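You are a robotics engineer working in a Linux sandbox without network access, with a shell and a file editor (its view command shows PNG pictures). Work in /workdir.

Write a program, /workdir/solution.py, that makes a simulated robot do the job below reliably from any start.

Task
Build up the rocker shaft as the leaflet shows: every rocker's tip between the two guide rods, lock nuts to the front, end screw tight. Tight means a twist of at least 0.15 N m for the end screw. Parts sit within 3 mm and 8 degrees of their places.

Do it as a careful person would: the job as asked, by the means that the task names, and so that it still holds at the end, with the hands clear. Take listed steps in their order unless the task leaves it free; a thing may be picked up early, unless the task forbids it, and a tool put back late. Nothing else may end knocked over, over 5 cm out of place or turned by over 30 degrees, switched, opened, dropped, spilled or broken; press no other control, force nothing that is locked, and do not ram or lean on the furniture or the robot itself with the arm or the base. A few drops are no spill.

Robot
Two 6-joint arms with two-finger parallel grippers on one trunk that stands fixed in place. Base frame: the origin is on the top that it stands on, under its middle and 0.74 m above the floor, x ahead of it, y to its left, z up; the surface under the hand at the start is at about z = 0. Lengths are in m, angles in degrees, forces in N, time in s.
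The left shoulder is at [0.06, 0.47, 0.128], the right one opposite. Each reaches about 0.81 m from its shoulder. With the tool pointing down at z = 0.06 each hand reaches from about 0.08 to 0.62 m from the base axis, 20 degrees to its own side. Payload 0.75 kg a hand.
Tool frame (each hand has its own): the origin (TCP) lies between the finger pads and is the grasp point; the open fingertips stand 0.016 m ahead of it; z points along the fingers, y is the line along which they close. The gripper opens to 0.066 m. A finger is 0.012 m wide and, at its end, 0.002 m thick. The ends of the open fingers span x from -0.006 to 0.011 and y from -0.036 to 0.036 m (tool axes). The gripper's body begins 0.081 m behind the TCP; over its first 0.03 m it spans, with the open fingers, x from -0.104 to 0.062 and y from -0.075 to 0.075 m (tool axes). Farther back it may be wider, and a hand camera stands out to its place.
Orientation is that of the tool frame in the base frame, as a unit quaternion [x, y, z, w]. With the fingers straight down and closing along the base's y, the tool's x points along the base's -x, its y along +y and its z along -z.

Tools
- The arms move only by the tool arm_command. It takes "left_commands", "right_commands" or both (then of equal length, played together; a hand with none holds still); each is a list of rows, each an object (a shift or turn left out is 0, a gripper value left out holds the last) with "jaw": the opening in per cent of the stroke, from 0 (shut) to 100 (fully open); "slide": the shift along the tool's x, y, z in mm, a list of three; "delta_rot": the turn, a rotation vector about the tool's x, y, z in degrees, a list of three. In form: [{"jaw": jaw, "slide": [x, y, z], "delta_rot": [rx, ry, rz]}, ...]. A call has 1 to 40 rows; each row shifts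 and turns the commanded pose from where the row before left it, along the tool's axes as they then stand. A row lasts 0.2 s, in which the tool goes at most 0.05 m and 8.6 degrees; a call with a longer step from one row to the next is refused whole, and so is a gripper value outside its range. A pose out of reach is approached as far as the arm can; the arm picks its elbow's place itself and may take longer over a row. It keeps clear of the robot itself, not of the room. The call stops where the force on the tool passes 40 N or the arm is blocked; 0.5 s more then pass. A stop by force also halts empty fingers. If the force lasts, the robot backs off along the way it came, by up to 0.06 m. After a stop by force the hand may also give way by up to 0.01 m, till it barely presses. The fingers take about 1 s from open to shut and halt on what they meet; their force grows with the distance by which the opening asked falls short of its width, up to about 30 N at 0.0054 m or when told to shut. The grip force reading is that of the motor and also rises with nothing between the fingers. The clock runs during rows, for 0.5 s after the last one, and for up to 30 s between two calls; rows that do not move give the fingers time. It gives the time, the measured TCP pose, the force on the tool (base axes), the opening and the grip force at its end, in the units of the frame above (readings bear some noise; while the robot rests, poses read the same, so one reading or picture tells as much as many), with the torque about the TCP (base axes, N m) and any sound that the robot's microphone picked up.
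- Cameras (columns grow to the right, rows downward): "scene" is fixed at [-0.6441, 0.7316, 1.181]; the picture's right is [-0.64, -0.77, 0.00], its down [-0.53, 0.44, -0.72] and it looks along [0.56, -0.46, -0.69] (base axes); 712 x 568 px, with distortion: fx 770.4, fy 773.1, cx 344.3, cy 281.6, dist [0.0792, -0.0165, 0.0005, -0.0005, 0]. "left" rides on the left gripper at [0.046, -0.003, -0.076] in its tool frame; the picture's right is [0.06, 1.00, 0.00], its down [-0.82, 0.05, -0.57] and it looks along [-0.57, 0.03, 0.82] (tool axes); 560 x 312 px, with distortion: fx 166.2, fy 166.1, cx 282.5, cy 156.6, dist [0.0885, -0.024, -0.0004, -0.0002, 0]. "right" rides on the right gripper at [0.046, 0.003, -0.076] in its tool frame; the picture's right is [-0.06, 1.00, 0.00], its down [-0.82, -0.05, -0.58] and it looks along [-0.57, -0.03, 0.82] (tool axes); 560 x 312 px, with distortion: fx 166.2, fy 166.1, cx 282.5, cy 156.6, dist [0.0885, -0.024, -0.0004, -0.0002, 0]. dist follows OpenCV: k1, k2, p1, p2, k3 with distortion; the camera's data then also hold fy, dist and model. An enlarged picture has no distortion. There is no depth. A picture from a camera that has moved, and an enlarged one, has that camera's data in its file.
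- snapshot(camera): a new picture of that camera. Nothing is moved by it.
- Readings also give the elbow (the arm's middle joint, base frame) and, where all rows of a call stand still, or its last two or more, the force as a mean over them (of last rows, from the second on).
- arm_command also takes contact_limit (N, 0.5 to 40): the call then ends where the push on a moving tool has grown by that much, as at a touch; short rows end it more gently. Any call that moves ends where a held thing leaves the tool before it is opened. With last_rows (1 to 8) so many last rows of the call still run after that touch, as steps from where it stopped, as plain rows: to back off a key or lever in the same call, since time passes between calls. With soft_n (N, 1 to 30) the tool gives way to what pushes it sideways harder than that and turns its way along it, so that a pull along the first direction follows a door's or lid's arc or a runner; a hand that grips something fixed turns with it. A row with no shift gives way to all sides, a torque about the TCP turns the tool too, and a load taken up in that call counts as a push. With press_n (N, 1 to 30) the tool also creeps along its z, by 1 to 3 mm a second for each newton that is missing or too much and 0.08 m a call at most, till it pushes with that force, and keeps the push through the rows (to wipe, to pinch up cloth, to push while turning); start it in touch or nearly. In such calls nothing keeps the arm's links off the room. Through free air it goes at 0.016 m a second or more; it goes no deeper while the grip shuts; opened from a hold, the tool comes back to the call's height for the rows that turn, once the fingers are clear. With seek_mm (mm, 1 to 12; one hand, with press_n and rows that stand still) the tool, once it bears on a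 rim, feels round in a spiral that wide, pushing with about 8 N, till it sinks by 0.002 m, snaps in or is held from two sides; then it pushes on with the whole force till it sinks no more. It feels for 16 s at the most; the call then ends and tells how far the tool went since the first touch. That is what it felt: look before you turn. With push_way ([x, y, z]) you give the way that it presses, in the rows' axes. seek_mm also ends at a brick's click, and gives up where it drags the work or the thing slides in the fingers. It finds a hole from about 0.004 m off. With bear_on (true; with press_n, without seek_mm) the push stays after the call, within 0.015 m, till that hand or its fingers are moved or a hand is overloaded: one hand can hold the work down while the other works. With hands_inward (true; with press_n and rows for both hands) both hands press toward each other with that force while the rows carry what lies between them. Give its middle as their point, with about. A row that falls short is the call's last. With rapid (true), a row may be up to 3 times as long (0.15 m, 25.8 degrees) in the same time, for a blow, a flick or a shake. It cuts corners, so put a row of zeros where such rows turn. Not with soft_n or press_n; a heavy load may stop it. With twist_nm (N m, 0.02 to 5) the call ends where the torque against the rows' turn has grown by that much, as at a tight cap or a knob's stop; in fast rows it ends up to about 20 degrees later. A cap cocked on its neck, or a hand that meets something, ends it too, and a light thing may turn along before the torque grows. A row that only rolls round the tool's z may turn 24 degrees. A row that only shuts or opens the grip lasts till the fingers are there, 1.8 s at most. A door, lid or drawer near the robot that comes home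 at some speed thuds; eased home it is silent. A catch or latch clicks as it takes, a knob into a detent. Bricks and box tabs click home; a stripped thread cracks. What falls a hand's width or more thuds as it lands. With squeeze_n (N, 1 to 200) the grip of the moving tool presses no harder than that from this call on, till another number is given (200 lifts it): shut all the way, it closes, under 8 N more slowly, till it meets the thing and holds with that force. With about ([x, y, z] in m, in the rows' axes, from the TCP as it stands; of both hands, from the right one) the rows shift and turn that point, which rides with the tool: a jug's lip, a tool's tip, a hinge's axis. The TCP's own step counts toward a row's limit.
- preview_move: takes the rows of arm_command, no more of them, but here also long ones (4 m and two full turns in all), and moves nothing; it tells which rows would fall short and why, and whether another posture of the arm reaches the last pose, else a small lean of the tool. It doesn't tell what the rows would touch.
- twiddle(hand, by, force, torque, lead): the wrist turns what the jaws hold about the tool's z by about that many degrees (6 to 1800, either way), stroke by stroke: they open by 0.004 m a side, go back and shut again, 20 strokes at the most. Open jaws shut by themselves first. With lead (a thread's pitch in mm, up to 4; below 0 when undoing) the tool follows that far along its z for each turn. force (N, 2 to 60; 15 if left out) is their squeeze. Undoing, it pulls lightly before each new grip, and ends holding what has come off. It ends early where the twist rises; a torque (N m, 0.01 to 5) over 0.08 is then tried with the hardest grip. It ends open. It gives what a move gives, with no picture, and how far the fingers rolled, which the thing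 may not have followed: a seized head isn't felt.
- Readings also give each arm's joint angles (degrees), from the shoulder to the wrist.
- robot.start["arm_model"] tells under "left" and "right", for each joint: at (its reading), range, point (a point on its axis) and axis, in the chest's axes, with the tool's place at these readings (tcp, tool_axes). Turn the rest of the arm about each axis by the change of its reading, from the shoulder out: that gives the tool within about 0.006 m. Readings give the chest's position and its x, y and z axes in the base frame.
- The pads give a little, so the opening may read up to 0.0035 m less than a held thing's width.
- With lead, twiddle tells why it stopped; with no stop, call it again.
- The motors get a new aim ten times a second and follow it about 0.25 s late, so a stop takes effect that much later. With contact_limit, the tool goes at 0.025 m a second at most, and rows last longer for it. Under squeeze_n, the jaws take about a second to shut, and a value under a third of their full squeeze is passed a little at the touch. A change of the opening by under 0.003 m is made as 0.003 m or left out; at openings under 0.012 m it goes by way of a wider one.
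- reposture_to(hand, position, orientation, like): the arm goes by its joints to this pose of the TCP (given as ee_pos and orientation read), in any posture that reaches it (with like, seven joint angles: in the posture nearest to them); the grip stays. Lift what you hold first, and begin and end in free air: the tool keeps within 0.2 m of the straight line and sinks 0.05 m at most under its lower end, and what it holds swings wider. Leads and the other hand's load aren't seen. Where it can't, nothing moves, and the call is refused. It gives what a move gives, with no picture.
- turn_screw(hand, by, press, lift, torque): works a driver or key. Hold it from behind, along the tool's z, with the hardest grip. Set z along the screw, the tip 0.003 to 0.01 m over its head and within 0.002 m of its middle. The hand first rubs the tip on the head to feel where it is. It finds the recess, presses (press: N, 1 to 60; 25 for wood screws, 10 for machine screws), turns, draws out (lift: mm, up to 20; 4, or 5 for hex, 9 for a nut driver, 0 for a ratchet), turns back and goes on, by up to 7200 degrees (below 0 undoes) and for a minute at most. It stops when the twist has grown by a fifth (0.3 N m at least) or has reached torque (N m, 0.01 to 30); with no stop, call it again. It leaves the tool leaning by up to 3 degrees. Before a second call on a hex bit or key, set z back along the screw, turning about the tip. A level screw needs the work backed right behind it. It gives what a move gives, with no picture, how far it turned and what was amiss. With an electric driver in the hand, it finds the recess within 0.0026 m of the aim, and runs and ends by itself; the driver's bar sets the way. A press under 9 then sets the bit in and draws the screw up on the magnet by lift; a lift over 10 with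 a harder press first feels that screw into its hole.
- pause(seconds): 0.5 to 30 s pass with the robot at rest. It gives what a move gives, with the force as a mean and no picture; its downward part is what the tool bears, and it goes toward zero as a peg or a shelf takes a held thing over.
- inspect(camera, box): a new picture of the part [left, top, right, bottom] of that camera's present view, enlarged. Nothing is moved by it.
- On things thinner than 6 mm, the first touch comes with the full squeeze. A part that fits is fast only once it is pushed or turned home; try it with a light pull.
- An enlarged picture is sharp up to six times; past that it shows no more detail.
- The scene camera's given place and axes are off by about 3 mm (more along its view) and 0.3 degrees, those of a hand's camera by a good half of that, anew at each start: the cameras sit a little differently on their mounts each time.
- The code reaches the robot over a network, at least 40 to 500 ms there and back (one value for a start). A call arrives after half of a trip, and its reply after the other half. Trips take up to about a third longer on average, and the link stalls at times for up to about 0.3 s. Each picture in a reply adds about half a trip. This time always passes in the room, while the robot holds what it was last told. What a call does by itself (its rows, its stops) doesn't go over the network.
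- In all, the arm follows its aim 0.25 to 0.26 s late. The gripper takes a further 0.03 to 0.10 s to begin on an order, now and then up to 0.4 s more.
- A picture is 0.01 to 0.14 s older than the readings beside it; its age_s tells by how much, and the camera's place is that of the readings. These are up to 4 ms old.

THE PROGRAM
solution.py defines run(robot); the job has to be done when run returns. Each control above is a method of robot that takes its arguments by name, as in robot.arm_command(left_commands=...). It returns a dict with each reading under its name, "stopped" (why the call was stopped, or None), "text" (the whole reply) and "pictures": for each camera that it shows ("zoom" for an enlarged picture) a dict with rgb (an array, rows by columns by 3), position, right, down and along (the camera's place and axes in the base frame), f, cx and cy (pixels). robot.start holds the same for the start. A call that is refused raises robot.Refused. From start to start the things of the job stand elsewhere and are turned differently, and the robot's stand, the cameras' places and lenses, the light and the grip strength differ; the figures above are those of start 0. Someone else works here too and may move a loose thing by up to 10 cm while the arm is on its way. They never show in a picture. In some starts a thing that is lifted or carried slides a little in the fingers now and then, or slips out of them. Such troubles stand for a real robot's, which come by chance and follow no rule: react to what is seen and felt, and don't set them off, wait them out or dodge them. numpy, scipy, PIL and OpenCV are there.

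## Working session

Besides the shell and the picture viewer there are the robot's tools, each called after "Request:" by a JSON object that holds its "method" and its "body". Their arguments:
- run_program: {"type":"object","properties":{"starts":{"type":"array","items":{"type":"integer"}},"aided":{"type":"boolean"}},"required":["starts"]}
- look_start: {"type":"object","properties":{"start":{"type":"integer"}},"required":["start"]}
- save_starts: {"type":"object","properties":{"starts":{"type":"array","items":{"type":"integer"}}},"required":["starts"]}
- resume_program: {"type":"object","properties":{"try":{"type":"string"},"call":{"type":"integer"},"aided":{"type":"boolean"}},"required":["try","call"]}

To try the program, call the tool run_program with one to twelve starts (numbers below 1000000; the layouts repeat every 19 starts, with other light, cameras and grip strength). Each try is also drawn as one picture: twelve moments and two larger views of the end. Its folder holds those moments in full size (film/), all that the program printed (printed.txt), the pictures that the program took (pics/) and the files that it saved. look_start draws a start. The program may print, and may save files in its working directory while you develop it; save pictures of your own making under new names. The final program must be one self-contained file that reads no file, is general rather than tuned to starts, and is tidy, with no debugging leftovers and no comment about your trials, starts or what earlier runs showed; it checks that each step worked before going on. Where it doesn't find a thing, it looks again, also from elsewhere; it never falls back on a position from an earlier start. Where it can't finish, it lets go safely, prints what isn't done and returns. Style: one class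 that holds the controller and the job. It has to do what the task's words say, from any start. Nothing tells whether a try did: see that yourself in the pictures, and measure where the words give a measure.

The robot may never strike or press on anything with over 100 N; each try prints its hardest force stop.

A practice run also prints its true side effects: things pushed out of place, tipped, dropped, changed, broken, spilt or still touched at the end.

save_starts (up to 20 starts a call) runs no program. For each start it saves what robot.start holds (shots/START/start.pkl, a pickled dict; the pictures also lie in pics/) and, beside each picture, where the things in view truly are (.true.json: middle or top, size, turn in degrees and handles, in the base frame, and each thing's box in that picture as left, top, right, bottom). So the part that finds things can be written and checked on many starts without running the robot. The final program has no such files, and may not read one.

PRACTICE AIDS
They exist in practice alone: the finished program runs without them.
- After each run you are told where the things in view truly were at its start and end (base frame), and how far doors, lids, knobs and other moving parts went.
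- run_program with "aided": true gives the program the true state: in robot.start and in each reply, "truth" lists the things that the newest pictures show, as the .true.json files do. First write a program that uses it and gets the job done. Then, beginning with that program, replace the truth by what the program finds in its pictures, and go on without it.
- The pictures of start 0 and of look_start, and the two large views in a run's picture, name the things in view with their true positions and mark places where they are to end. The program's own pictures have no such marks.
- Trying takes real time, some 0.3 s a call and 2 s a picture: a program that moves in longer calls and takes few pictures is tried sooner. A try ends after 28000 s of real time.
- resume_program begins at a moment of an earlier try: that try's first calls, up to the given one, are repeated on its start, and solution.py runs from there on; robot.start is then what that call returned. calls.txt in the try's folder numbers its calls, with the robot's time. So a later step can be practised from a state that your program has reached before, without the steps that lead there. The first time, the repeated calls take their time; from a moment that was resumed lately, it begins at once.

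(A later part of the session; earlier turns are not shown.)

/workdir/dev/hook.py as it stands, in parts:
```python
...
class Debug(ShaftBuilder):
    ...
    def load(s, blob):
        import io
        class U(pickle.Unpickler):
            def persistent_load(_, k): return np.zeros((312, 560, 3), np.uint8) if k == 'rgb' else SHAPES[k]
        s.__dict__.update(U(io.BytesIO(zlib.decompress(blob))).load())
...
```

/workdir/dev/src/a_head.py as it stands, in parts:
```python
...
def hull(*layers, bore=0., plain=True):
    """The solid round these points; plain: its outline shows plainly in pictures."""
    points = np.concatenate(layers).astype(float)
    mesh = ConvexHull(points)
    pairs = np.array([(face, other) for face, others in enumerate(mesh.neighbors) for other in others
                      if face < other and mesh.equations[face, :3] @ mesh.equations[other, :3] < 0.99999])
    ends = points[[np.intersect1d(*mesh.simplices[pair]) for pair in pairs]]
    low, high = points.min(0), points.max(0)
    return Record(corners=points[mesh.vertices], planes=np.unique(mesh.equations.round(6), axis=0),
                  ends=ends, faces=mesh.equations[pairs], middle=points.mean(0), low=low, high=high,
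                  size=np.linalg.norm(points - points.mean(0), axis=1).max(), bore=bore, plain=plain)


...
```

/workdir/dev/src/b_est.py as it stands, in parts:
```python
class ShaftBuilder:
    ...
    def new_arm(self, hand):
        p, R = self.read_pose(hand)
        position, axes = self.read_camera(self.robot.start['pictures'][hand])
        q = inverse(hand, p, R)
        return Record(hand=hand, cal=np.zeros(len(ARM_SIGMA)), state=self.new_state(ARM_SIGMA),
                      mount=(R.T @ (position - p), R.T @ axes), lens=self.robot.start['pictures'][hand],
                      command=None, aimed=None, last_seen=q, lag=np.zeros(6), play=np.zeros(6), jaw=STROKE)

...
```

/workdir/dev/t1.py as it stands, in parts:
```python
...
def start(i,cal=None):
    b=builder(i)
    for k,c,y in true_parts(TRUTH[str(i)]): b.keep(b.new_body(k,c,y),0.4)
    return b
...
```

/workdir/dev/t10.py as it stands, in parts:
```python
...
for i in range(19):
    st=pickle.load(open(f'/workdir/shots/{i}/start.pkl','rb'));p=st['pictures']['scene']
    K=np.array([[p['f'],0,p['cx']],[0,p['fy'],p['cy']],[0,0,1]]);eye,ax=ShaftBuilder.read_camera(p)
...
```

```bash
cd /workdir; ls runs; ls start0/pics; python3 -c "
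import json
T=json.load(open('dev/truth.json'))
print(type(T), list(T.keys())[:5] if isinstance(T,dict) else len(T))
t=T['7'] if isinstance(T,dict) else T[7]
for x in t: print(x)
"
```

```text
002_start7
003_start7
004_start7
005_start7
006_start7
007_start7
008_start7
009_start7
010_start0
010_start11
010_start13
010_start7
011_start11
011_start7
012_start7
013_start7
014_start7
015_start7
016_start7
017_start7
018_start7
019_start7
020_start7
021_start7
022_start7
023_start7
024_start7
025_start7
026_start7
027_start7
028_start7
029_start7
030_start7
031_start7
032_start7
000_left.json
000_left.png
000_right.json
000_right.png
000_scene.json
000_scene.png
<class 'dict'> ['0', '1', '2', '3', '4']
{'name': 'thrust collar', 'centre': [0.097, -0.033, 0.005], 'size': [0.028, 0.028, 0.01], 'yaw': -120.0, 'tilt': 0, 'foot_top_z': [0.0, 0.01]}
{'name': 'exhaust rocker', 'centre': [0.124, 0.127, 0.008], 'size': [0.078, 0.034, 0.016], 'yaw': -63.0, 'tilt': 0, 'foot_top_z': [0.0, 0.016]}
{'name': 'shaft pedestal', 'centre': [0.143, -0.201, 0.01], 'size': [0.038, 0.042, 0.02], 'yaw': -114.0, 'tilt': 0, 'foot_top_z': [0.0, 0.02]}
{'name': 'intake rocker', 'centre': [0.2, 0.155, 0.008], 'size': [0.078, 0.034, 0.016], 'yaw': -93.0, 'tilt': 0, 'foot_top_z': [0.0, 0.016]}
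{'name': 'spacer sleeve', 'centre': [0.088, -0.121, 0.01], 'size': [0.026, 0.026, 0.02], 'yaw': -106.0, 'tilt': 0, 'foot_top_z': [0.0, 0.02]}
{'name': 'intake rocker', 'centre': [0.267, 0.147, 0.008], 'size': [0.078, 0.034, 0.016], 'yaw': -75.0, 'tilt': 0, 'foot_top_z': [0.0, 0.016]}
{'name': 'shaft pedestal', 'centre': [0.264, -0.183, 0.01], 'size': [0.038, 0.042, 0.02], 'yaw': -77.0, 'tilt': 0, 'foot_top_z': [0.0, 0.02], 'box': [435, -5, 473, 33]}
{'name': 'exhaust rocker', 'centre': [0.211, 0.269, 0.008], 'size': [0.078, 0.034, 0.016], 'yaw': -80.0, 'tilt': 0, 'foot_top_z': [0.0, 0.016]}
{'name': 'spacer sleeve', 'centre': [0.167, -0.272, 0.01], 'size': [0.026, 0.026, 0.02], 'yaw': -98.0, 'tilt': 0, 'foot_top_z': [0.0, 0.02]}
{'name': 'exhaust rocker', 'centre': [0.334, 0.253, 0.008], 'size': [0.078, 0.034, 0.016], 'yaw': -87.0, 'tilt': 0, 'foot_top_z': [0.0, 0.016]}
{'name': 'shaft pedestal', 'centre': [0.431, -0.16, 0.01], 'size': [0.038, 0.042, 0.02], 'yaw': -104.0, 'tilt': 0, 'foot_top_z': [0.0, 0.02], 'box': [408, 97, 437, 120]}
{'name': 'intake rocker', 'centre': [0.342, 0.09, 0.008], 'size': [0.078, 0.034, 0.016], 'yaw': -79.0, 'tilt': 0, 'foot_top_z': [0.0, 0.016], 'box': [549, 38, 591, 70]}
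{'name': 'thrust collar', 'centre': [0.368, -0.086, 0.005], 'size': [0.028, 0.028, 0.01], 'yaw': -73.0, 'tilt': 0, 'foot_top_z': [0.0, 0.01], 'box': [465, 66, 487, 82]}
{'name': 'shaft end cap', 'centre': [0.415, -0.227, 0.006], 'size': [0.028, 0.028, 0.011], 'yaw': -56.0, 'tilt': 0, 'foot_top_z': [0.0, 0.011], 'box': [386, 96, 401, 110]}
{'name': 'end screw', 'centre': [0.257, -0.327, 0.031], 'size': [0.013, 0.013, 0.026], 'yaw': -95.0, 'tilt': 0, 'foot_top_z': [0.018, 0.044], 'box': [368, 13, 379, 24]}
{'name': 'hex key', 'centre': [0.327, -0.332, 0.048], 'size': [0.064, 0.016, 0.084], 'yaw': -95.0, 'tilt': 0, 'foot_top_z': [0.006, 0.09], 'box': [347, 65, 390, 80]}
```

View /workdir/start0/pics/000_scene.png

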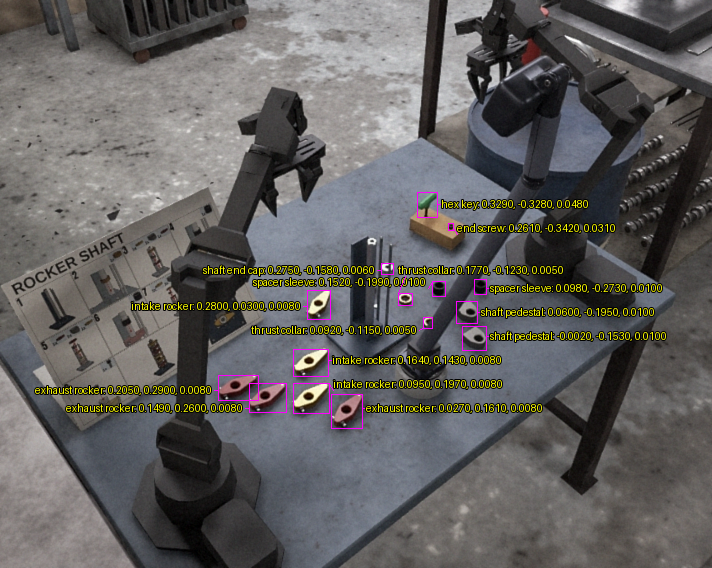

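```bash
cd /workdir; ls runs/015_start7 | head -30; grep -n "" runs/015_start7/printed.txt | grep -v "^[0-9]*:$" | head -90 | cut -c1-230
```

```text
calls.txt
film
film.png
pics
printed.txt
rec.pkl
solution.py
1:[5 t=11 v2] jig [244.33  -4.01  -0.  ] -0.014907256435246726 [-0.12  0.05  0.05  2.9   0.11  1.72  0.65  0.22  0.25]
2:[11 t=28 v4] jig [254.84   0.17   0.  ] 1.7880043973531026 [ 0.27 -0.35 -0.13  0.33 -2.04 -0.43 -3.24 -2.2  -3.07]
3:[42 t=70 v28] [('tru', array([0., 0.]), 0), ('jig', array([249.,   2.]), 0), ('int', array([270., 149.]), -75), ('exh', array([126., 128.]), -63), ('exh', array([337., 256.]), -87), ('int', array([205., 157.]), -93), ('exh', arr
4:[42 t=70 v28] MARK surveyed
5:[42 t=70 v28] PICK collar [373.46 -88.29] yaw -3 right cost 0.6 48.0 lean 30 head 165 [38.53 48.76 58.68 25.86 93.02 51.76]
6:[43 t=76 v28]  jaws 48.0 F=[1.5, 2.3, 0.5] T=[-0.07, -0.1, -0.13] w=48.1 g=0.1
7:[46 t=81 v30]  track collar ok p [372.75 -88.72   0.  ] axis [-0. -0.] yaw -3.0 agree 1.00   jig [248.33   1.65]
8:[47 t=84 v30]  slide True [381.41 -91.53  31.07] err [-0.11  0.45  0.63  0.07  0.08  0.13] F=[-3.1, -3.4, 2.3] T=[-0.12, -0.16, -0.11] w=48.1 g=0.0
9:[48 t=84 v31]  track collar ok p [372.7  -88.71   0.  ] axis [-0.  0.] yaw -2.6 agree 1.00   jig [248.27   1.62]
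10:[48 t=84 v31]  settle [-0.45  0.44  0.56  0.02  0.03  0.48] -> [-0.45  0.44  0.56  0.02  0.03  0.48] 0 moves
11:[49 t=86 v31]  slide True [381.37 -91.47  20.07] err [-0.3  -0.09 -1.01 -0.1   0.07  0.36] F=[2.7, 0.8, 3.7] T=[-0.17, 0.05, -0.03] w=48.1 g=0.0
12:[50 t=88 v31]  settle [-0.3  -0.09 -2.01 -0.1   0.07  0.36] -> [ 0.1  -0.18 -1.51 -0.1   0.07  0.36] 1 moves
13:[51 t=89 v31]  jaws 0 F=[2.9, 0.8, 3.3] T=[-0.27, 0.07, 0.02] w=26.7 g=25.9
14:[52 t=91 v31]  slide True [379.89 -92.    57.84] err [ 0.94 -0.19  0.64  0.1  -0.42 -0.4 ] F=[-0.9, -1.7, -5.6] T=[0.16, -0.09, 0.05] w=26.7 g=26.2
15:[53 t=91 v32]  track collar ok p [370.25 -91.28  38.53] axis [ 1.48 -1.25] yaw -2.6 agree 0.94 inhand [-2.22 -1.75 19.99] jig [248.63   1.7 ]
16:[55 t=98 v33]  track collar ok p [246.13   1.67 282.4 ] axis [1.41 1.48] yaw -74.5 agree 0.92 inhand [-2.57 -2.   19.91] jig [248.45   1.78]
17:[56 t=100 v33]  settle [ 2.32  0.11  0.2   1.48 -1.41 -0.19] -> [-0.03  0.06 -1.3  -0.05  0.22 -0.1 ] 1 moves
18:[57 t=100 v34]  track collar ok p [247.96   1.9  283.46] axis [-0.25 -0.1 ] yaw -74.5 agree 0.91 inhand [-2.63 -2.07 19.9 ] jig [248.39   1.76]
19:[58 t=102 v34]  slide True [250.67  -6.1  282.05] err [ 0.26  0.1  -0.21  0.18  0.03 -0.06] F=[6.8, 13.7, 6.4] T=[-0.21, 0.04, -0.03] w=26.7 g=25.6
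20:[59 t=102 v35]  track collar ok p [248.19   1.52 263.71] axis [-0.09  0.14] yaw -74.7 agree 0.89 inhand [-2.71 -2.08 19.86] jig [248.37   1.76]
21:[60 t=104 v35]  jaws 0 F=[6.3, 13.0, 6.1] T=[-0.16, 0.05, -0.1] w=27.3 g=7.2
22:[61 t=106 v35]  nudge z 254.5 err [-0.41  0.34 -1.3  -0.08  0.19  0.05] F=[4.7, 10.3, 5.5] T=[-0.07, -0.1, 0.03] w=27.3 g=6.7
23:[62 t=108 v35]  nudge z 246.8 err [ 1.04 -0.2  -3.86 -0.57 -0.12 -0.03] F=[-0.8, 1.4, -0.1] T=[0.11, 0.07, -0.13] w=27.3 g=5.4
24:[63 t=109 v35]  nudge z 241.7 err [ 0.93 -0.1  -1.19 -0.31 -0.13 -0.21] F=[3.0, 6.7, 6.1] T=[-0.17, 0.13, -0.04] w=27.3 g=5.4
25:[64 t=111 v35]  nudge z 233.9 err [ 0.87 -0.31 -1.24 -0.13  0.12 -0.41] F=[3.8, 6.5, 5.7] T=[-0.13, 0.11, -0.03] w=27.3 g=5.1
26:[65 t=113 v35]  nudge z 226.1 err [ 0.91  0.04 -1.38 -0.1   0.07 -0.19] F=[2.8, 8.6, 4.5] T=[-0.15, 0.06, -0.01] w=27.3 g=5.1
27:[66 t=114 v35]  nudge z 224.0 err [ 1.18 -0.3  -1.45  0.21 -0.17  0.07] F=[-0.3, 1.0, 5.1] T=[-0.1, 0.11, 0.19] w=27.3 g=5.6
28:[67 t=114 v36]  track collar unseen p [247.38   2.31 225.96] axis [0.17 0.15] yaw -74.8 agree 1.00 inhand [-2.62 -2.11 19.95] jig [248.37   1.79]
29:   [68 arm_command]  heard: thud
30:[68 t=117 v36]  jaws 36.3 F=[1.9, 2.7, 0.9] T=[-0.08, 0.11, 0.05] w=36.3 g=0.0
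31:[69 t=120 v36]  slide True [250.17  -5.71 302.6 ] err [-0.97 -0.18  1.79  0.31 -0.24  0.13] F=[-7.2, -10.9, -8.7] T=[0.12, -0.01, 0.13] w=36.3 g=0.0
32:[69 t=120 v36] MARK threaded
33:[69 t=120 v36] PICK exhaust [336.56 255.45] yaw -87 left cost 1.4 50.5 lean 30 head -0 [ 22.47   5.67 133.36  44.66  36.66  75.81]
34:[71 t=127 v36]  jaws 50.5 F=[0.4, 0.4, -0.4] T=[-0.05, 0.02, -0.09] w=50.0 g=0.1
35:[74 t=130 v38]  track exhaust ok p [336.72 255.3    0.  ] axis [-0.  0.] yaw -86.9 agree 1.00   jig [248.43   1.74]
36:[75 t=134 v38]  slide True [336.24 264.09  33.57] err [-0.37 -0.88  0.37  0.01 -0.02 -0.24] F=[1.7, 0.7, 4.1] T=[0.03, 0.13, -0.02] w=50.0 g=0.0
37:[76 t=134 v39]  track exhaust ok p [336.64 255.35   0.  ] axis [-0.  0.] yaw -86.9 agree 0.94   jig [248.4    1.77]
38:[76 t=134 v39]  settle [-0.27 -0.67  0.31  0.03 -0.05 -0.27] -> [-0.27 -0.67  0.31  0.03 -0.05 -0.27] 0 moves
39:[77 t=136 v39]  slide True [336.17 264.14  22.57] err [ 0.25 -0.27  0.44 -0.01 -0.13 -0.15] F=[0.9, 0.8, 3.9] T=[0.08, 0.06, 0.04] w=50.0 g=0.1
40:[77 t=136 v39]  settle [ 0.25 -0.27 -0.56 -0.01 -0.13 -0.15] -> [ 0.25 -0.27 -0.56 -0.01 -0.13 -0.15] 0 moves
41:[78 t=137 v39]  jaws 0 F=[0.2, 1.0, 4.0] T=[0.13, 0.03, 0.06] w=30.7 g=25.9
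42:[79 t=140 v39]  slide True [336.02 264.13  61.92] err [ 0.26 -0.07  0.26 -0.17 -0.22 -0.01] F=[0.1, 0.7, -7.0] T=[-0.05, 0.01, -0.13] w=30.7 g=26.0
43:[80 t=140 v40]  track exhaust ok p [337.15 256.32  39.74] axis [0.27 0.61] yaw -87.0 agree 0.95 inhand [-3.9  -0.44 23.11] jig [248.24   1.74]
44:[82 t=146 v41]  track exhaust ok p [247.01   1.27 281.38] axis [-0.03 -0.43] yaw -89.8 agree 0.95 inhand [-4.02 -0.46 23.12] jig [248.18   1.7 ]
45:[83 t=148 v41]  slide True [247.6    9.61 285.69] err [-1.   -0.17  0.78 -0.19  0.2   0.1 ] F=[5.0, -12.9, 5.2] T=[0.17, 0.05, 0.11] w=30.7 g=25.8
46:[84 t=148 v42]  track exhaust ok p [249.32   1.55 262.82] axis [-0.21 -0.25] yaw -89.7 agree 0.93 inhand [-4.01 -0.46 23.08] jig [248.27   1.69]
47:[85 t=150 v42]  settle [-1.06  0.14  0.78 -0.25  0.22  0.11] -> [ 0.5  -0.33  0.05 -0.1   0.01 -0.01] 1 moves
48:[86 t=150 v43]  track exhaust ok p [247.78   1.94 263.63] axis [-0.02 -0.13] yaw -89.6 agree 0.95 inhand [-4.01 -0.47 23.07] jig [248.32   1.69]
49:[87 t=152 v43]  jaws 0 F=[6.8, -11.5, 4.8] T=[0.18, -0.13, -0.13] w=30.9 g=5.8
50:[88 t=154 v43]  nudge z 254.4 err [-1.06 -0.92 -1.29  0.48  0.05 -0.29] F=[5.8, -11.0, 5.4] T=[0.15, 0.07, -0.06] w=30.9 g=5.7
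51:[89 t=156 v43]  nudge z 246.7 err [-0.01 -0.82 -1.72  0.46  0.37 -0.37] F=[4.8, -8.1, 7.2] T=[0.14, 0.21, 0.11] w=30.9 g=5.8
52:[90 t=158 v43]  nudge z 239.5 err [-0.19 -1.18  0.17 -0.88  0.11 -0.17] F=[0.1, 1.4, 3.8] T=[0.07, 0.14, -0.01] w=30.9 g=6.0
53:[91 t=159 v43]  nudge z 230.3 err [-0.43 -0.98  0.61 -0.29  0.17 -0.29] F=[5.8, -9.2, 4.4] T=[0.22, 0.02, -0.06] w=30.9 g=6.1
54:[92 t=161 v43]  nudge z 224.0 err [-0.2  -0.97 -1.88 -0.29  0.12 -0.48] F=[5.2, -8.2, 3.9] T=[0.18, 0.18, 0.06] w=30.9 g=6.3
55:[93 t=161 v44]  track exhaust unseen p [248.4    2.52 226.11] axis [-0.07 -0.3 ] yaw -89.1 agree 0.96 inhand [-4.04 -0.46 23.08] jig [248.44   1.68]
56:   [94 arm_command]  heard: thud
57:[94 t=162 v44]  jaws 39.900000000000006 F=[4.0, -7.4, 2.6] T=[0.15, 0.02, 0.11] w=39.9 g=0.1
58:[95 t=165 v44]  slide True [247.22  10.06 302.6 ] err [ 0.09  0.69 -0.7   0.22  0.05  0.09] F=[-2.8, 10.9, -7.5] T=[-0.08, -0.09, -0.05] w=39.9 g=0.1
59:[95 t=165 v44] MARK threaded
60:[95 t=165 v44] PICK pedestal [ 431.05 -160.41] yaw -104 right cost 1.5 62.5 lean 30 head 180 [ 28.95  22.98 104.81  37.79  39.25 105.45]
61:[97 t=171 v44]  jaws 62.5 F=[2.6, 2.6, 4.8] T=[-0.15, 0.13, -0.14] w=62.4 g=0.0
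62:[100 t=176 v46]  track pedestal ok p [ 431.28 -159.75    0.  ] axis [0. 0.] yaw -102.9 agree 0.85   jig [248.83   2.08]
63:[101 t=179 v46]  slide True [ 435.89 -170.13   35.57] err [-0.07 -0.29 -0.42 -0.02  0.13  0.09] F=[1.5, 1.2, 4.5] T=[-0.09, 0.09, 0.01] w=62.4 g=0.0
64:[102 t=179 v47]  track pedestal ok p [ 431.09 -159.63    0.  ] axis [-0. -0.] yaw -103.5 agree 0.77   jig [248.8    2.12]
65:[102 t=179 v47]  settle [-0.11 -0.14 -0.08  0.01  0.12 -0.67] -> [-0.11 -0.14 -0.08  0.01  0.12 -0.67] 0 moves
66:[103 t=181 v47]  slide True [ 435.57 -170.07   24.57] err [-0.06  0.02 -0.43  0.07  0.03 -0.36] F=[2.4, -0.6, 3.9] T=[-0.08, 0.11, 0.13] w=62.4 g=0.0
67:[103 t=181 v47]  settle [-0.06  0.02 -1.43  0.07  0.03 -0.36] -> [-0.06  0.02 -1.43  0.07  0.03 -0.36] 0 moves
68:[104 t=183 v47]  jaws 0 F=[-2.2, -1.7, 2.2] T=[0.13, -0.21, -0.17] w=42.0 g=25.5
69:[105 t=186 v47]  slide True [ 435.27 -169.42   63.85] err [ 2.32  1.24  4.83 -0.02 -0.26 -0.06] F=[-2.3, -0.7, -8.1] T=[0.06, -0.09, 0.0] w=42.0 g=26.0
70:[106 t=186 v48]  track pedestal ok p [ 425.95 -161.2    33.54] axis [1.17 3.13] yaw -103.5 agree 0.96 inhand [-5.96 -8.2  25.43] jig [248.87   2.16]
71:[108 t=192 v49]  track pedestal ok p [247.49   1.48 276.98] axis [0.9  0.78] yaw -89.8 agree 0.79 inhand [-6.07 -8.3  25.49] jig [248.81   2.2 ]
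72:[109 t=194 v49]  settle [ 1.31  0.72  5.63  0.79 -0.87  0.28] -> [ 0.97  1.05  0.16  0.37 -0.28 -0.29] 1 moves
73:[110 t=194 v50]  track pedestal ok p [247.38   1.14 282.18] axis [0.37 0.5 ] yaw -89.1 agree 0.81 inhand [-6.1  -8.33 25.46] jig [248.8    2.22]
74:[111 t=196 v50]  slide True [257.03  -6.62 288.28] err [ 0.96 -0.92  1.39  0.44 -0.17 -0.12] F=[9.0, 13.7, 5.2] T=[-0.19, 0.0, -0.05] w=42.0 g=25.4
75:[112 t=196 v51]  track pedestal ok p [247.59   3.01 262.26] axis [0.14 0.45] yaw -89.4 agree 0.79 inhand [-6.11 -8.35 25.42] jig [248.77   2.24]
76:[114 t=199 v51]  settle [ 1.18 -0.77  1.35  0.46 -0.12 -0.19] -> [-0.24 -0.14  0.94  0.04 -0.09 -0.01] 2 moves
77:[115 t=199 v52]  track pedestal ok p [248.86   2.25 262.5 ] axis [0.13 0.08] yaw -89.5 agree 0.78 inhand [-6.11 -8.36 25.38] jig [248.76   2.24]
78:[116 t=201 v52]  jaws 0 F=[5.5, 10.7, 3.6] T=[-0.01, 0.05, 0.09] w=42.4 g=5.3
79:[117 t=203 v52]  nudge z 253.5 err [ 0.72  0.18 -0.55 -0.16  0.16 -0.06] F=[8.5, 11.5, 5.6] T=[-0.21, 0.12, -0.04] w=42.4 g=5.5
80:[118 t=204 v52]  nudge z 245.0 err [ 1.7   0.02 -2.59 -0.24  0.45 -0.15] F=[5.1, 8.4, 4.4] T=[-0.11, 0.13, 0.08] w=42.4 g=6.5
81:[119 t=206 v52]  nudge z 238.6 err [ 1.57 -0.37  1.12 -0.12 -0.13  0.43] F=[4.4, 9.2, 4.0] T=[-0.2, 0.04, 0.09] w=42.4 g=6.3
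82:[120 t=207 v52]  nudge z 234.0 err [ 1.5  -0.28  1.14  0.22  0.22 -0.06] F=[-1.8, 1.7, 3.2] T=[-0.02, 0.09, -0.07] w=42.4 g=6.3
83:[121 t=207 v53]  track pedestal ok p [247.26   2.36 233.38] axis [-0.19  0.24] yaw -89.6 agree 0.89 inhand [-6.13 -8.4  25.4 ] jig [248.7    2.27]
84:   [122 arm_command]  heard: thud
85:[122 t=210 v53]  jaws 51.4 F=[0.0, -2.4, -0.9] T=[0.06, 0.04, 0.0] w=51.4 g=0.0
86:[123 t=212 v53]  slide True [255.87  -6.54 302.6 ] err [-1.87  1.53 -0.19 -0.1   0.1   0.39] F=[-7.8, -12.1, -8.9] T=[0.14, -0.05, 0.1] w=51.4 g=0.1
87:[123 t=212 v53] MARK threaded
88:[123 t=212 v53] PICK intake [345.46  93.69] yaw -78 left cost 1.5 50.5 lean 30 head -0 [ 46.92  18.48 113.29  32.47  25.98 117.82]
89:[125 t=218 v53]  jaws 50.5 F=[2.6, -1.0, 3.8] T=[0.07, 0.12, 0.06] w=50.8 g=0.1
90:[128 t=222 v55]  track intake ok p [345.22  93.29   0.  ] axis [-0.  0.] yaw -78.4 agree 0.96   jig [248.83   2.13]
```

```bash
cd /workdir; grep -E "PICK|thud|PUT" runs/015_start7/printed.txt | cut -c1-110; ls shots/3 shots/3/pics; python3 - <<'E'
import json,glob,numpy as np
T=json.load(open('dev/truth.json'))
names=set()
for i in range(19):
    for t in T[str(i)]: names.add(t['name'])
print(names)
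for i in range(19):
    d={t['name']:t for t in T[str(i)]}
    k,s=d.get('hex key'),d.get('end screw')
    out=[i]
    if k and s:
        v=np.array(k['centre'][:2])-s['centre'][:2]; out+=[k['centre'][:2],k['yaw'],round(np.degrees(np.arctan2(v[1],v[0]))-90)]
    for n in d:
        if 'leaf' in n: out+=[d[n]['centre'],d[n]['size'],d[n]['yaw']]
    print(out)
E
```

```text
[42 t=70 v28] PICK collar [373.46 -88.29] yaw -3 right cost 0.6 48.0 lean 30 head 165 [38.53 48.76 58.68 25.86
   [68 arm_command]  heard: thud
[69 t=120 v36] PICK exhaust [336.56 255.45] yaw -87 left cost 1.4 50.5 lean 30 head -0 [ 22.47   5.67 133.36  
   [94 arm_command]  heard: thud
[95 t=165 v44] PICK pedestal [ 431.05 -160.41] yaw -104 right cost 1.5 62.5 lean 30 head 180 [ 28.95  22.98 10
   [122 arm_command]  heard: thud
[123 t=212 v53] PICK intake [345.46  93.69] yaw -78 left cost 1.5 50.5 lean 30 head -0 [ 46.92  18.48 113.29  
   [153 arm_command]  heard: thud
[154 t=263 v61] PICK sleeve [ 174.25 -275.22] yaw -4 right cost 0.0 46.0 lean 30 head -120 [ 57.23  13.09 120.
   [178 arm_command]  heard: thud
[179 t=312 v68] PICK intake [204.85 156.81] yaw -93 left cost 1.7 50.5 lean 24 head -0 [ 58.06   1.51 136.04  
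   [205 arm_command]  heard: thud
[206 t=357 v76] PICK pedestal [ 142.96 -201.32] yaw -114 right cost 4.5 62.5 lean 24 head 180 [  72.16  -11.07
   [244 arm_command]  heard: thud
[245 t=437 v86] PICK exhaust [213.7  270.88] yaw -79 left cost 2.5 50.5 lean 24 head -0 [ 41.67 -15.24 154.46 
[281 t=494 v94] PICK sleeve [  94.72 -124.67] yaw -5 right cost 0.5 46.0 lean 30 head -165 [ 67.22  20.82 108.
[312 t=549 v102] PICK exhaust [126.31 128.6 ] yaw -63 left cost 13.4 54.0 lean 36 head -30 [ 73.29  -1.11 146.
[349 t=609 v111] PICK pedestal [ 262.41 -187.63] yaw -77 right cost 1.2 58.0 lean 30 head -90 [42.83 29.4  93.
[361 t=631 v115] PUT DOWN
[368 t=643 v117] PICK pedestal [ 295.6  -174.75] yaw -41 right cost 0.8 62.5 lean 30 head 180 [ 34.57  21.45 1
[405 t=702 v126] PICK intake [270.89 149.94] yaw -75 left cost 2.0 50.5 lean 24 head -0 [ 53.     5.72 130.15 
[432 t=749 v134] PICK collar [102.95 -36.29] yaw -1 right cost 1.1 48.0 lean 30 head 150 [ 68.66  22.84 105.64
shots/3:
pics
start.pkl

shots/3/pics:
000_left.json
000_left.png
000_left.true.json
000_right.json
000_right.png
000_right.true.json
000_scene.json
000_scene.png
000_scene.true.json
{'end screw', 'hex key', 'intake rocker', 'shaft pedestal', 'screw block', 'exhaust rocker', 'thrust collar', 'shaft end cap', 'leaflet', 'spacer sleeve'}
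[0, [0.329, -0.328], -78.0, -78]
[1, [0.337, -0.307], -112.0, -112]
[2, [0.265, -0.379], -124.0, -124]
[3, [0.314, -0.271], -79.0, -78]
[4, [0.284, -0.36], -90.0, -91]
[5, [0.145, -0.345], -109.0, -108]
[6, [0.173, -0.277], -60.0, -60]
[7, [0.327, -0.332], -95.0, -94]
[8, [0.449, 0.325, 0.133], [0.42, 0.193, 0.265], -98.0]
[9, [0.331, -0.33], -61.0, -61]
[10, [0.147, -0.323], -115.0, -115]
[11, [0.438, 0.43, 0.133], [0.42, 0.193, 0.265], -89.0]
[12, [0.44, 0.412, 0.133], [0.42, 0.193, 0.265], -82.0]
[13, [0.172, 0.329], 83.0, 83]
[14, [0.466, 0.4, 0.133], [0.42, 0.193, 0.265], -92.0]
[15, [0.229, -0.303], -85.0, -84]
[16, [0.355, -0.361], -68.0, -67]
[17, [0.261, -0.3], -76.0, -76]
[18, [0.221, -0.354], -115.0, -115]
```

```bash
cd /workdir; python3 - <<'E'
import pickle,cv2,numpy as np
ims=[]
for i in (1,2,3,5,8,11,13,15,18):
    s=pickle.load(open(f'shots/{i}/start.pkl','rb'));p=s['pictures']['scene'];im=cv2.resize(p['rgb'][:,:,::-1],(534,426),interpolation=cv2.INTER_AREA).copy();cv2.putText(im,str(i),(5,20),0,.7,(0,255,255),2);ims.append(im)
    print(i,p['rgb'].shape,np.round(p['position'],2),np.round(p['along'],2),p['f'])
cv2.imwrite('v/a.png',np.vstack([np.hstack(ims[k:k+3]) for k in (0,3,6)]))
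E
```

```text
1 (568, 712, 3) [-0.3  -0.5   1.06] [ 0.38  0.51 -0.77] 732.8
2 (568, 712, 3) [-0.2  -0.56  1.  ] [ 0.37  0.55 -0.75] 766.3
3 (568, 712, 3) [-0.25  0.62  1.07] [ 0.47 -0.41 -0.78] 706.9
5 (568, 712, 3) [-0.53 -0.37  1.  ] [ 0.64  0.27 -0.72] 668.6
8 (568, 712, 3) [-0.46 -0.51  1.35] [ 0.4   0.42 -0.81] 770.4
11 (568, 712, 3) [-0.3  -0.59  1.01] [ 0.47  0.5  -0.73] 638.4
13 (568, 712, 3) [-0.21 -0.7   0.97] [ 0.28  0.57 -0.78] 608.9
15 (568, 712, 3) [-0.43 -0.47  0.97] [ 0.51  0.47 -0.72] 770.4
18 (568, 712, 3) [-0.37 -0.69  0.79] [ 0.55  0.58 -0.6 ] 642.4
```

View /workdir/v/a.png

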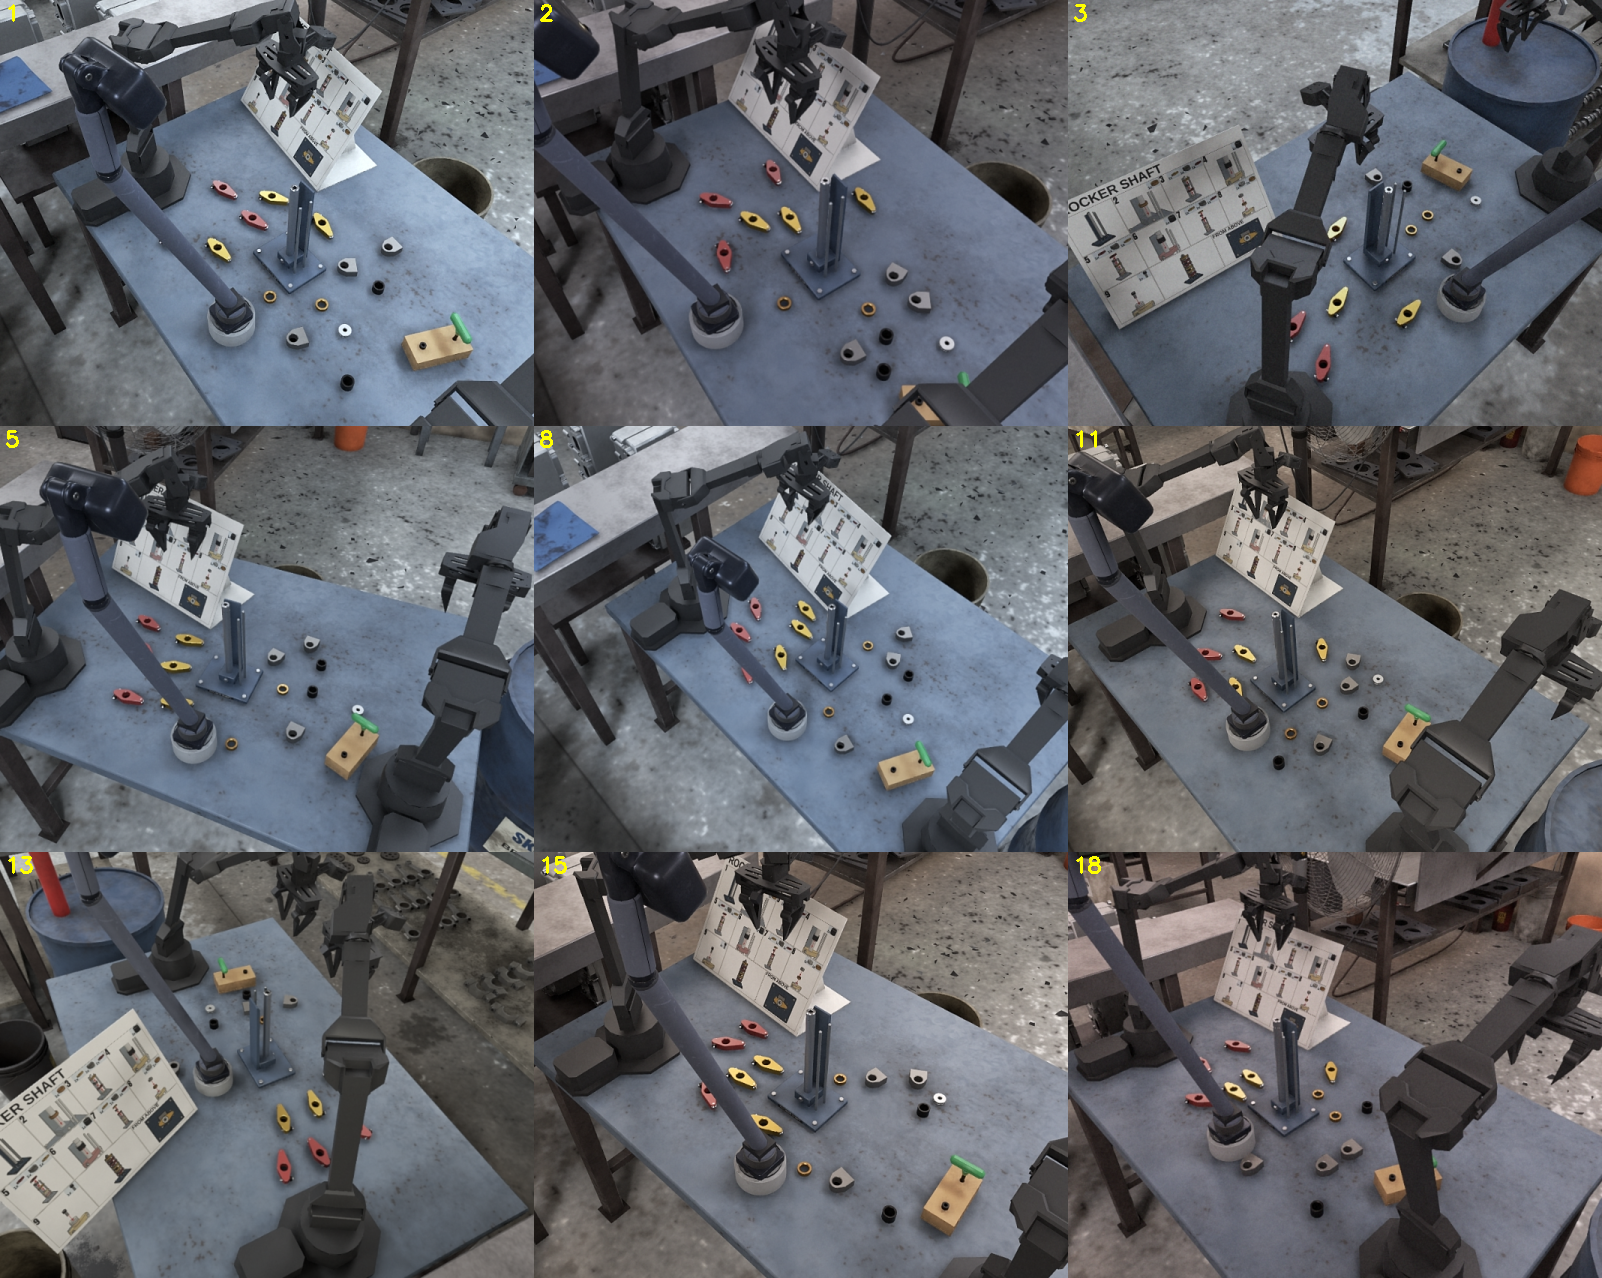

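```bash
cd /workdir; for k in 3 4 7 8; do echo "--- e$k"; cat dev/e$k.py; done; ls dev/src_ctx4; grep -n "def over_screw" -A14 dev/src_ctx4/*.py runs/026_start7/solution.py | head -50
```

```text
--- e3


def main(b):
    b.verbose = False
    for xy, h in (((336, 255), 15), ((345, 93), 25), ((205, 157), 35), ((214, 271), 50), ((271, 150), 75), ((431, -160), 42)):
        part = min(b.loose(), key=lambda x: np.linalg.norm(x.p[:2] - xy))
        plan = b.direct_plan(part, part.p, part.R); hand = plan.hand; p0, R0 = part.p, part.R
        b.pick(part, plan)
        b.slide(hand, *b.tool_pose_for(part, p0 + 90 * UP, R0))
        b.slide(hand, *b.tool_pose_for(part, p0 + h * UP, R0))
        b.settle(hand, *b.tool_pose_for(part, p0 + h * UP, R0), 1.5)
        b.log('release', part.kind, b.pose(part)[0])
        b.let_go(part, plan.opening); part.p = p0
        b.robot.pause(seconds=1)
--- e4


def main(b):
    b.light = 5
    for kind in ORDER[len(b.stack):]:
        b.mount(kind)
        hand = 'right'
        b.look_at(hand, b.on_shaft(255), 30)
        b.scene('s_' + kind, b.on_shaft(240), 25)
        b.mark('threaded')
    q = b.reach(hand, b.on_shaft(290) + [-20, -50, 0], leaning(75, 50))
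    b.travel(hand, q, 66)
    b.look_at(hand, b.on_shaft(255), 30)
    block = next(x for x in b.bodies if x.kind == 'block')
    screw = b.new_body('screw', block.p + block.R @ [0, -35, 36])
    b.keep(screw, 6)
    for lean in (30, 14):
        R = leaning(50, lean)
        b.travel(hand, b.reach(hand, screw.p + 45 * UP - R @ FINGERTIP, R), 36)
        b.look_at(hand, screw.p, 80)
        b.track(b.look_at(hand, screw.p, 25), [screw])
    b.mark('over screw')
--- e7


def main(b):
    hand = 'left'
    b.verbose = False
    screw = next(x for x in b.bodies if x.kind == 'screw')
    tr = lambda: [(t['centre'][2], t['yaw'], t['tilt']) for t in b.robot.truth if t['name'] in ('end screw', 'shaft end cap')]
    total = [0]
    def roll(angle, **k):
        n = int(abs(angle) // 23) + 1
        b.reply = b.robot.arm_command(left_commands=[{'delta_rot': [0, 0, angle / n]}] * n, **k)
        total[0] += angle
        p, R = b.tool(hand)
        b.log('%4.0f' % total[0], 'lag %.2f' % (total[0] + b.joints(hand)[5] - q6), 'Tz %.2f' % (b.reply['left_torque'] @ b.read_pose(hand)[1][:, 2]), 'head', (b.on_shaft(270) - p) @ R, b.stat(hand))
    q6 = b.joints(hand)[5]
    b.set_jaws(hand, 0, squeeze_n=200)
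    roll(30); roll(15)
    for k in range(24): roll(2.5)
    b.set_jaws(hand, 21)
    b.look_at(hand, screw.p, 30); b.log(tr())
    roll(-45)
    b.set_jaws(hand, 0, squeeze_n=200)
    for k in range(14): roll(1.5)
    b.set_jaws(hand, 21)
    b.look_at(hand, screw.p, 30); b.log(tr())
    b.mark()
--- e8


def main(b):
    hand = 'left'
    b.verbose = False
    screw = next(x for x in b.bodies if x.kind == 'screw')
    tr = lambda: [t['yaw'] for t in b.robot.truth if t['name'] in ('end screw', 'shaft end cap')]
    def roll(angle, step=23, **k):
        n = int(abs(angle) // step) + 1
        b.reply = b.robot.arm_command(left_commands=[{'delta_rot': [0, 0, angle / n]}] * n + [{}] * 2, **k)
        p, R = b.tool(hand)
        return 'Tz %.2f w %.1f q6 %.0f head %s' % (b.reply['left_torque'] @ b.read_pose(hand)[1][:, 2], b.opening(hand), b.joints(hand)[5], (b.on_shaft(270) - p) @ R)
    def stroke(tag, angle=65, step=23, squeeze=200, **k):
        b.set_jaws(hand, 0, squeeze_n=squeeze); w = b.opening(hand)
        s = roll(angle, step, **k)
        b.set_jaws(hand, 21)
        roll(-angle)
        b.look_at(hand, screw.p, 30); b.log(tag, 'w0 %.1f' % w, s, tr())
    roll(-45); b.arms[hand].command = None
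    R = leaning(112, -12) @ turn(2, -32)
    b.settle(hand, b.on_shaft(269) - R @ [1, 0, 16.3], R, 1.0)
    for k in range(3): stroke('13N', squeeze=13)
    for k in range(4): stroke('full')
    for k in range(2): stroke('slow', step=5)
    b.settle(hand, b.on_shaft(267) - R @ [1.5, 0, 16.3], R, 0.8)
    for k in range(3): stroke('deep')
    for k in range(3): stroke('rapid', step=70, rapid=True)
    b.mark()
a_head.py
b_est.py
c_find.py
d_move.py
e_hand.py
runs/026_start7/solution.py:1390:    def over_screw(self, screw):
runs/026_start7/solution.py-1391-        """Brings the hand that will twirl the screw over it."""
runs/026_start7/solution.py-1392-        hand, R = self.upright(screw.p + SCREW_HEAD * UP, 4)
runs/026_start7/solution.py-1393-        self.take_turn(hand)
runs/026_start7/solution.py-1394-        self.travel(hand, self.reach(hand, screw.p + (SCREW_HEAD + 12) * UP - R[:, 2] * FINGERTIP[2],
runs/026_start7/solution.py-1395-                                     R @ turn(2, -STROKE_ANGLE / 2)), 28)
runs/026_start7/solution.py-1396-        self.gauge_screw(screw, hand)
runs/026_start7/solution.py-1397-        return hand, R
runs/026_start7/solution.py-1398-
runs/026_start7/solution.py-1399-    def key_turns(self, hand, grip, screw):
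runs/026_start7/solution.py-1400-        """The yaws in which this grip can bring the key down into the screw, the best first."""
runs/026_start7/solution.py-1401-        options = []
runs/026_start7/solution.py-1402-        for yaw in range(-180, 180, 2):
runs/026_start7/solution.py-1403-            postures = [self.posture(hand, grip, screw.p + (SCREW_HEAD + rise) * UP, turn(2, yaw)) for rise in (-5, 16)]
runs/026_start7/solution.py-1404-            if all(q is not None for q in postures):
```

```bash
cd /workdir; grep -v "^$" runs/032_start7/printed.txt | cut -c1-200 | tail -42
```

```text
[668 t=1186 v1]  track key ok p [249.22   1.55 265.79] axis [ 0.49 -0.2 ] yaw 47.8 agree 0.86   jig [249.16   1.66]
[669 t=1190 v1]  slide [248.47   5.17 350.12] err [-0.94  0.6   0.59 -0.1   0.05  0.1 ] F=[5.1, -15.4, 10.8] T=[0.11, 0.04, 0.13] w=39.9 g=0.1
[670 t=1191 v1]  settle [-0.94  0.6   0.59 -0.1   0.05  0.1 ] -> [-0.02  0.22  0.27  0.05  0.01  0.22] 1 moves
[671 t=1192 v1]  jaws 22 F=[4.7, -13.9, 8.9] T=[0.17, -0.02, -0.1] w=21.8 g=0.0
[673 t=1193 v2] 0 J6 100.8 lead -0.59 twist 0.16 F=[4.2, -13.2, 6.8] T=[0.03, 0.17, 0.11] w=22.1 g=0.2 [('screw', [250.0, 5.0, 260.0], -108.0, 0), ('x key', [251.0, 5.0, 310.0], 38.0, 1)]
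[675 t=1195 v3] 1 J6 88.6 lead -0.36 twist 0.13 F=[-2.4, 0.8, -5.0] T=[-0.12, -0.03, 0.13] w=22.1 g=0.1 [('screw', [250.0, 5.0, 260.0], -120.0, 0), ('x key', [250.0, 6.0, 310.0], 26.0, 1)]
[677 t=1197 v4] 2 J6 76.6 lead -0.45 twist 0.14 F=[4.0, -10.7, 6.3] T=[0.11, 0.2, 0.09] w=22.1 g=0.7 [('screw', [250.0, 5.0, 260.0], -132.0, 0), ('x key', [250.0, 5.0, 310.0], 13.0, 0)]
[679 t=1199 v5] 3 J6 64.6 lead -0.42 twist 0.13 F=[0.5, -5.1, 0.7] T=[-0.14, 0.05, 0.09] w=22.1 g=1.0 [('screw', [250.0, 5.0, 260.0], -143.0, 0), ('x key', [250.0, 6.0, 310.0], 2.0, 1)]
[681 t=1201 v6] 4 J6 52.7 lead -0.46 twist 0.14 F=[3.5, -11.6, 8.0] T=[0.1, 0.17, 0.1] w=22.1 g=0.4 [('screw', [250.0, 5.0, 260.0], -155.0, 0), ('x key', [250.0, 6.0, 310.0], -9.0, 1)]
[683 t=1203 v7] 5 J6 40.5 lead -0.33 twist 0.14 F=[2.5, -8.6, 4.6] T=[0.14, 0.11, 0.14] w=22.1 g=0.6 [('screw', [250.0, 5.0, 260.0], -165.0, 0), ('x key', [250.0, 6.0, 310.0], -19.0, 2)]
[685 t=1205 v8] 6 J6 28.7 lead -0.54 twist 0.15 F=[4.3, -13.7, 10.7] T=[0.09, 0.11, 0.14] w=22.1 g=0.0 [('screw', [250.0, 5.0, 260.0], -174.0, 0), ('x key', [250.0, 6.0, 310.0], -28.0, 2)]
[687 t=1207 v9] 7 J6 16.4 lead -0.25 twist 0.15 F=[-2.1, 0.2, -3.3] T=[-0.12, -0.01, 0.15] w=22.1 g=0.4 [('screw', [250.0, 5.0, 260.0], 176.0, 0), ('x key', [250.0, 7.0, 310.0], -36.0, 3)]
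[689 t=1208 v10] 8 J6 4.8 lead -0.62 twist 0.17 F=[0.2, -2.2, 0.2] T=[0.06, 0.23, 0.1] w=22.1 g=0.1 [('screw', [250.0, 5.0, 260.0], 167.0, 0), ('x key', [250.0, 8.0, 310.0], -45.0, 4)]
[691 t=1210 v11] 9 J6 -7.3 lead -0.48 twist 0.11 F=[1.7, -4.5, 2.3] T=[-0.1, 0.07, 0.07] w=21.8 g=0.3 [('screw', [250.0, 5.0, 260.0], 157.0, 0), ('x key', [250.0, 8.0, 310.0], -54.0, 4)]
[693 t=1212 v12] 10 J6 -19.2 lead -0.60 twist 0.20 F=[-1.2, 3.5, -4.2] T=[-0.18, 0.0, 0.18] w=22.1 g=0.5 [('screw', [250.0, 5.0, 260.0], 144.0, 0), ('x key', [251.0, 8.0, 310.0], -66.0, 5)]
[695 t=1214 v13] 11 J6 -31.3 lead -0.50 twist 0.21 F=[1.8, -7.2, 5.9] T=[0.09, 0.08, 0.22] w=22.3 g=0.8 [('screw', [250.0, 5.0, 260.0], 132.0, 0), ('x key', [251.0, 8.0, 310.0], -80.0, 4)]
[697 t=1216 v14] 12 J6 -43.2 lead -0.59 twist 0.24 F=[-1.4, -1.9, 1.1] T=[-0.02, 0.17, 0.19] w=23.1 g=3.2 [('screw', [250.0, 5.0, 260.0], 122.0, 0), ('x key', [250.0, 8.0, 310.0], -90.0, 4)]
[699 t=1218 v15] 13 J6 -54.9 lead -0.90 twist 0.38 F=[0.0, -6.5, 5.5] T=[0.26, 0.32, 0.34] w=24.1 g=8.8 [('screw', [250.0, 5.0, 260.0], 114.0, 0), ('x key', [250.0, 7.0, 310.0], -100.0, 3)]
[701 t=1221 v16] 14 J6 -66.6 lead -1.19 twist 0.57 F=[-5.2, 4.6, -0.8] T=[-0.14, 0.3, 0.47] w=25.2 g=13.7 [('screw', [250.0, 5.0, 260.0], 105.0, 0), ('x key', [250.0, 6.0, 310.0], -110.0, 2)]
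[703 t=1222 v17] 15 J6 -78.2 lead -1.59 twist 0.85 F=[-3.9, 0.0, 0.7] T=[0.08, 0.5, 0.74] w=26.5 g=16.6 [('screw', [250.0, 5.0, 260.0], 96.0, 0), ('x key', [250.0, 6.0, 310.0], -120.0, 1)]
[705 t=1225 v18] 16 J6 -89.9 lead -1.92 twist 0.99 F=[1.9, -13.3, 10.6] T=[0.27, 0.72, 0.83] w=27.7 g=26.5 [('screw', [250.0, 5.0, 260.0], 87.0, 0), ('x key', [250.0, 5.0, 310.0], -130.0, 0)]
[707 t=1227 v19] 17 J6 -101.3 lead -2.51 twist 1.41 F=[-2.7, -3.9, 0.8] T=[-0.31, 0.87, 1.11] w=29.4 g=26.2 [('screw', [250.0, 5.0, 260.0], 79.0, 0), ('x key', [250.0, 5.0, 310.0], -138.0, 0)]
[708 t=1229 v19]  jaws 44 F=[-4.0, 6.7, -6.6] T=[-0.12, -0.07, 0.18] w=43.7 g=0.1
[709 t=1230 v19]  slide [249.29   8.6  372.31] err [ 0.45 -0.68  0.91 -0.04  0.09  0.05] F=[-5.6, 12.6, -11.2] T=[-0.05, -0.09, -0.01] w=43.7 g=0.0
[710 t=1230 v20]  track key GONE p [249.22   1.55 265.79] axis [-0.44  0.3 ] yaw -144.2 agree 0.35   jig [249.16   1.66]
[711 t=1230 v21]  track key ok p [249.18   1.5  266.53] axis [-0.64 -0.27] yaw -133.3 agree 0.97   jig [249.16   1.67]
[711 t=1230 v21] [('screw', [250.0, 5.0, 260.0], 79.0, 0), ('x key', [250.0, 5.0, 310.0], -134.0, 0)]
```

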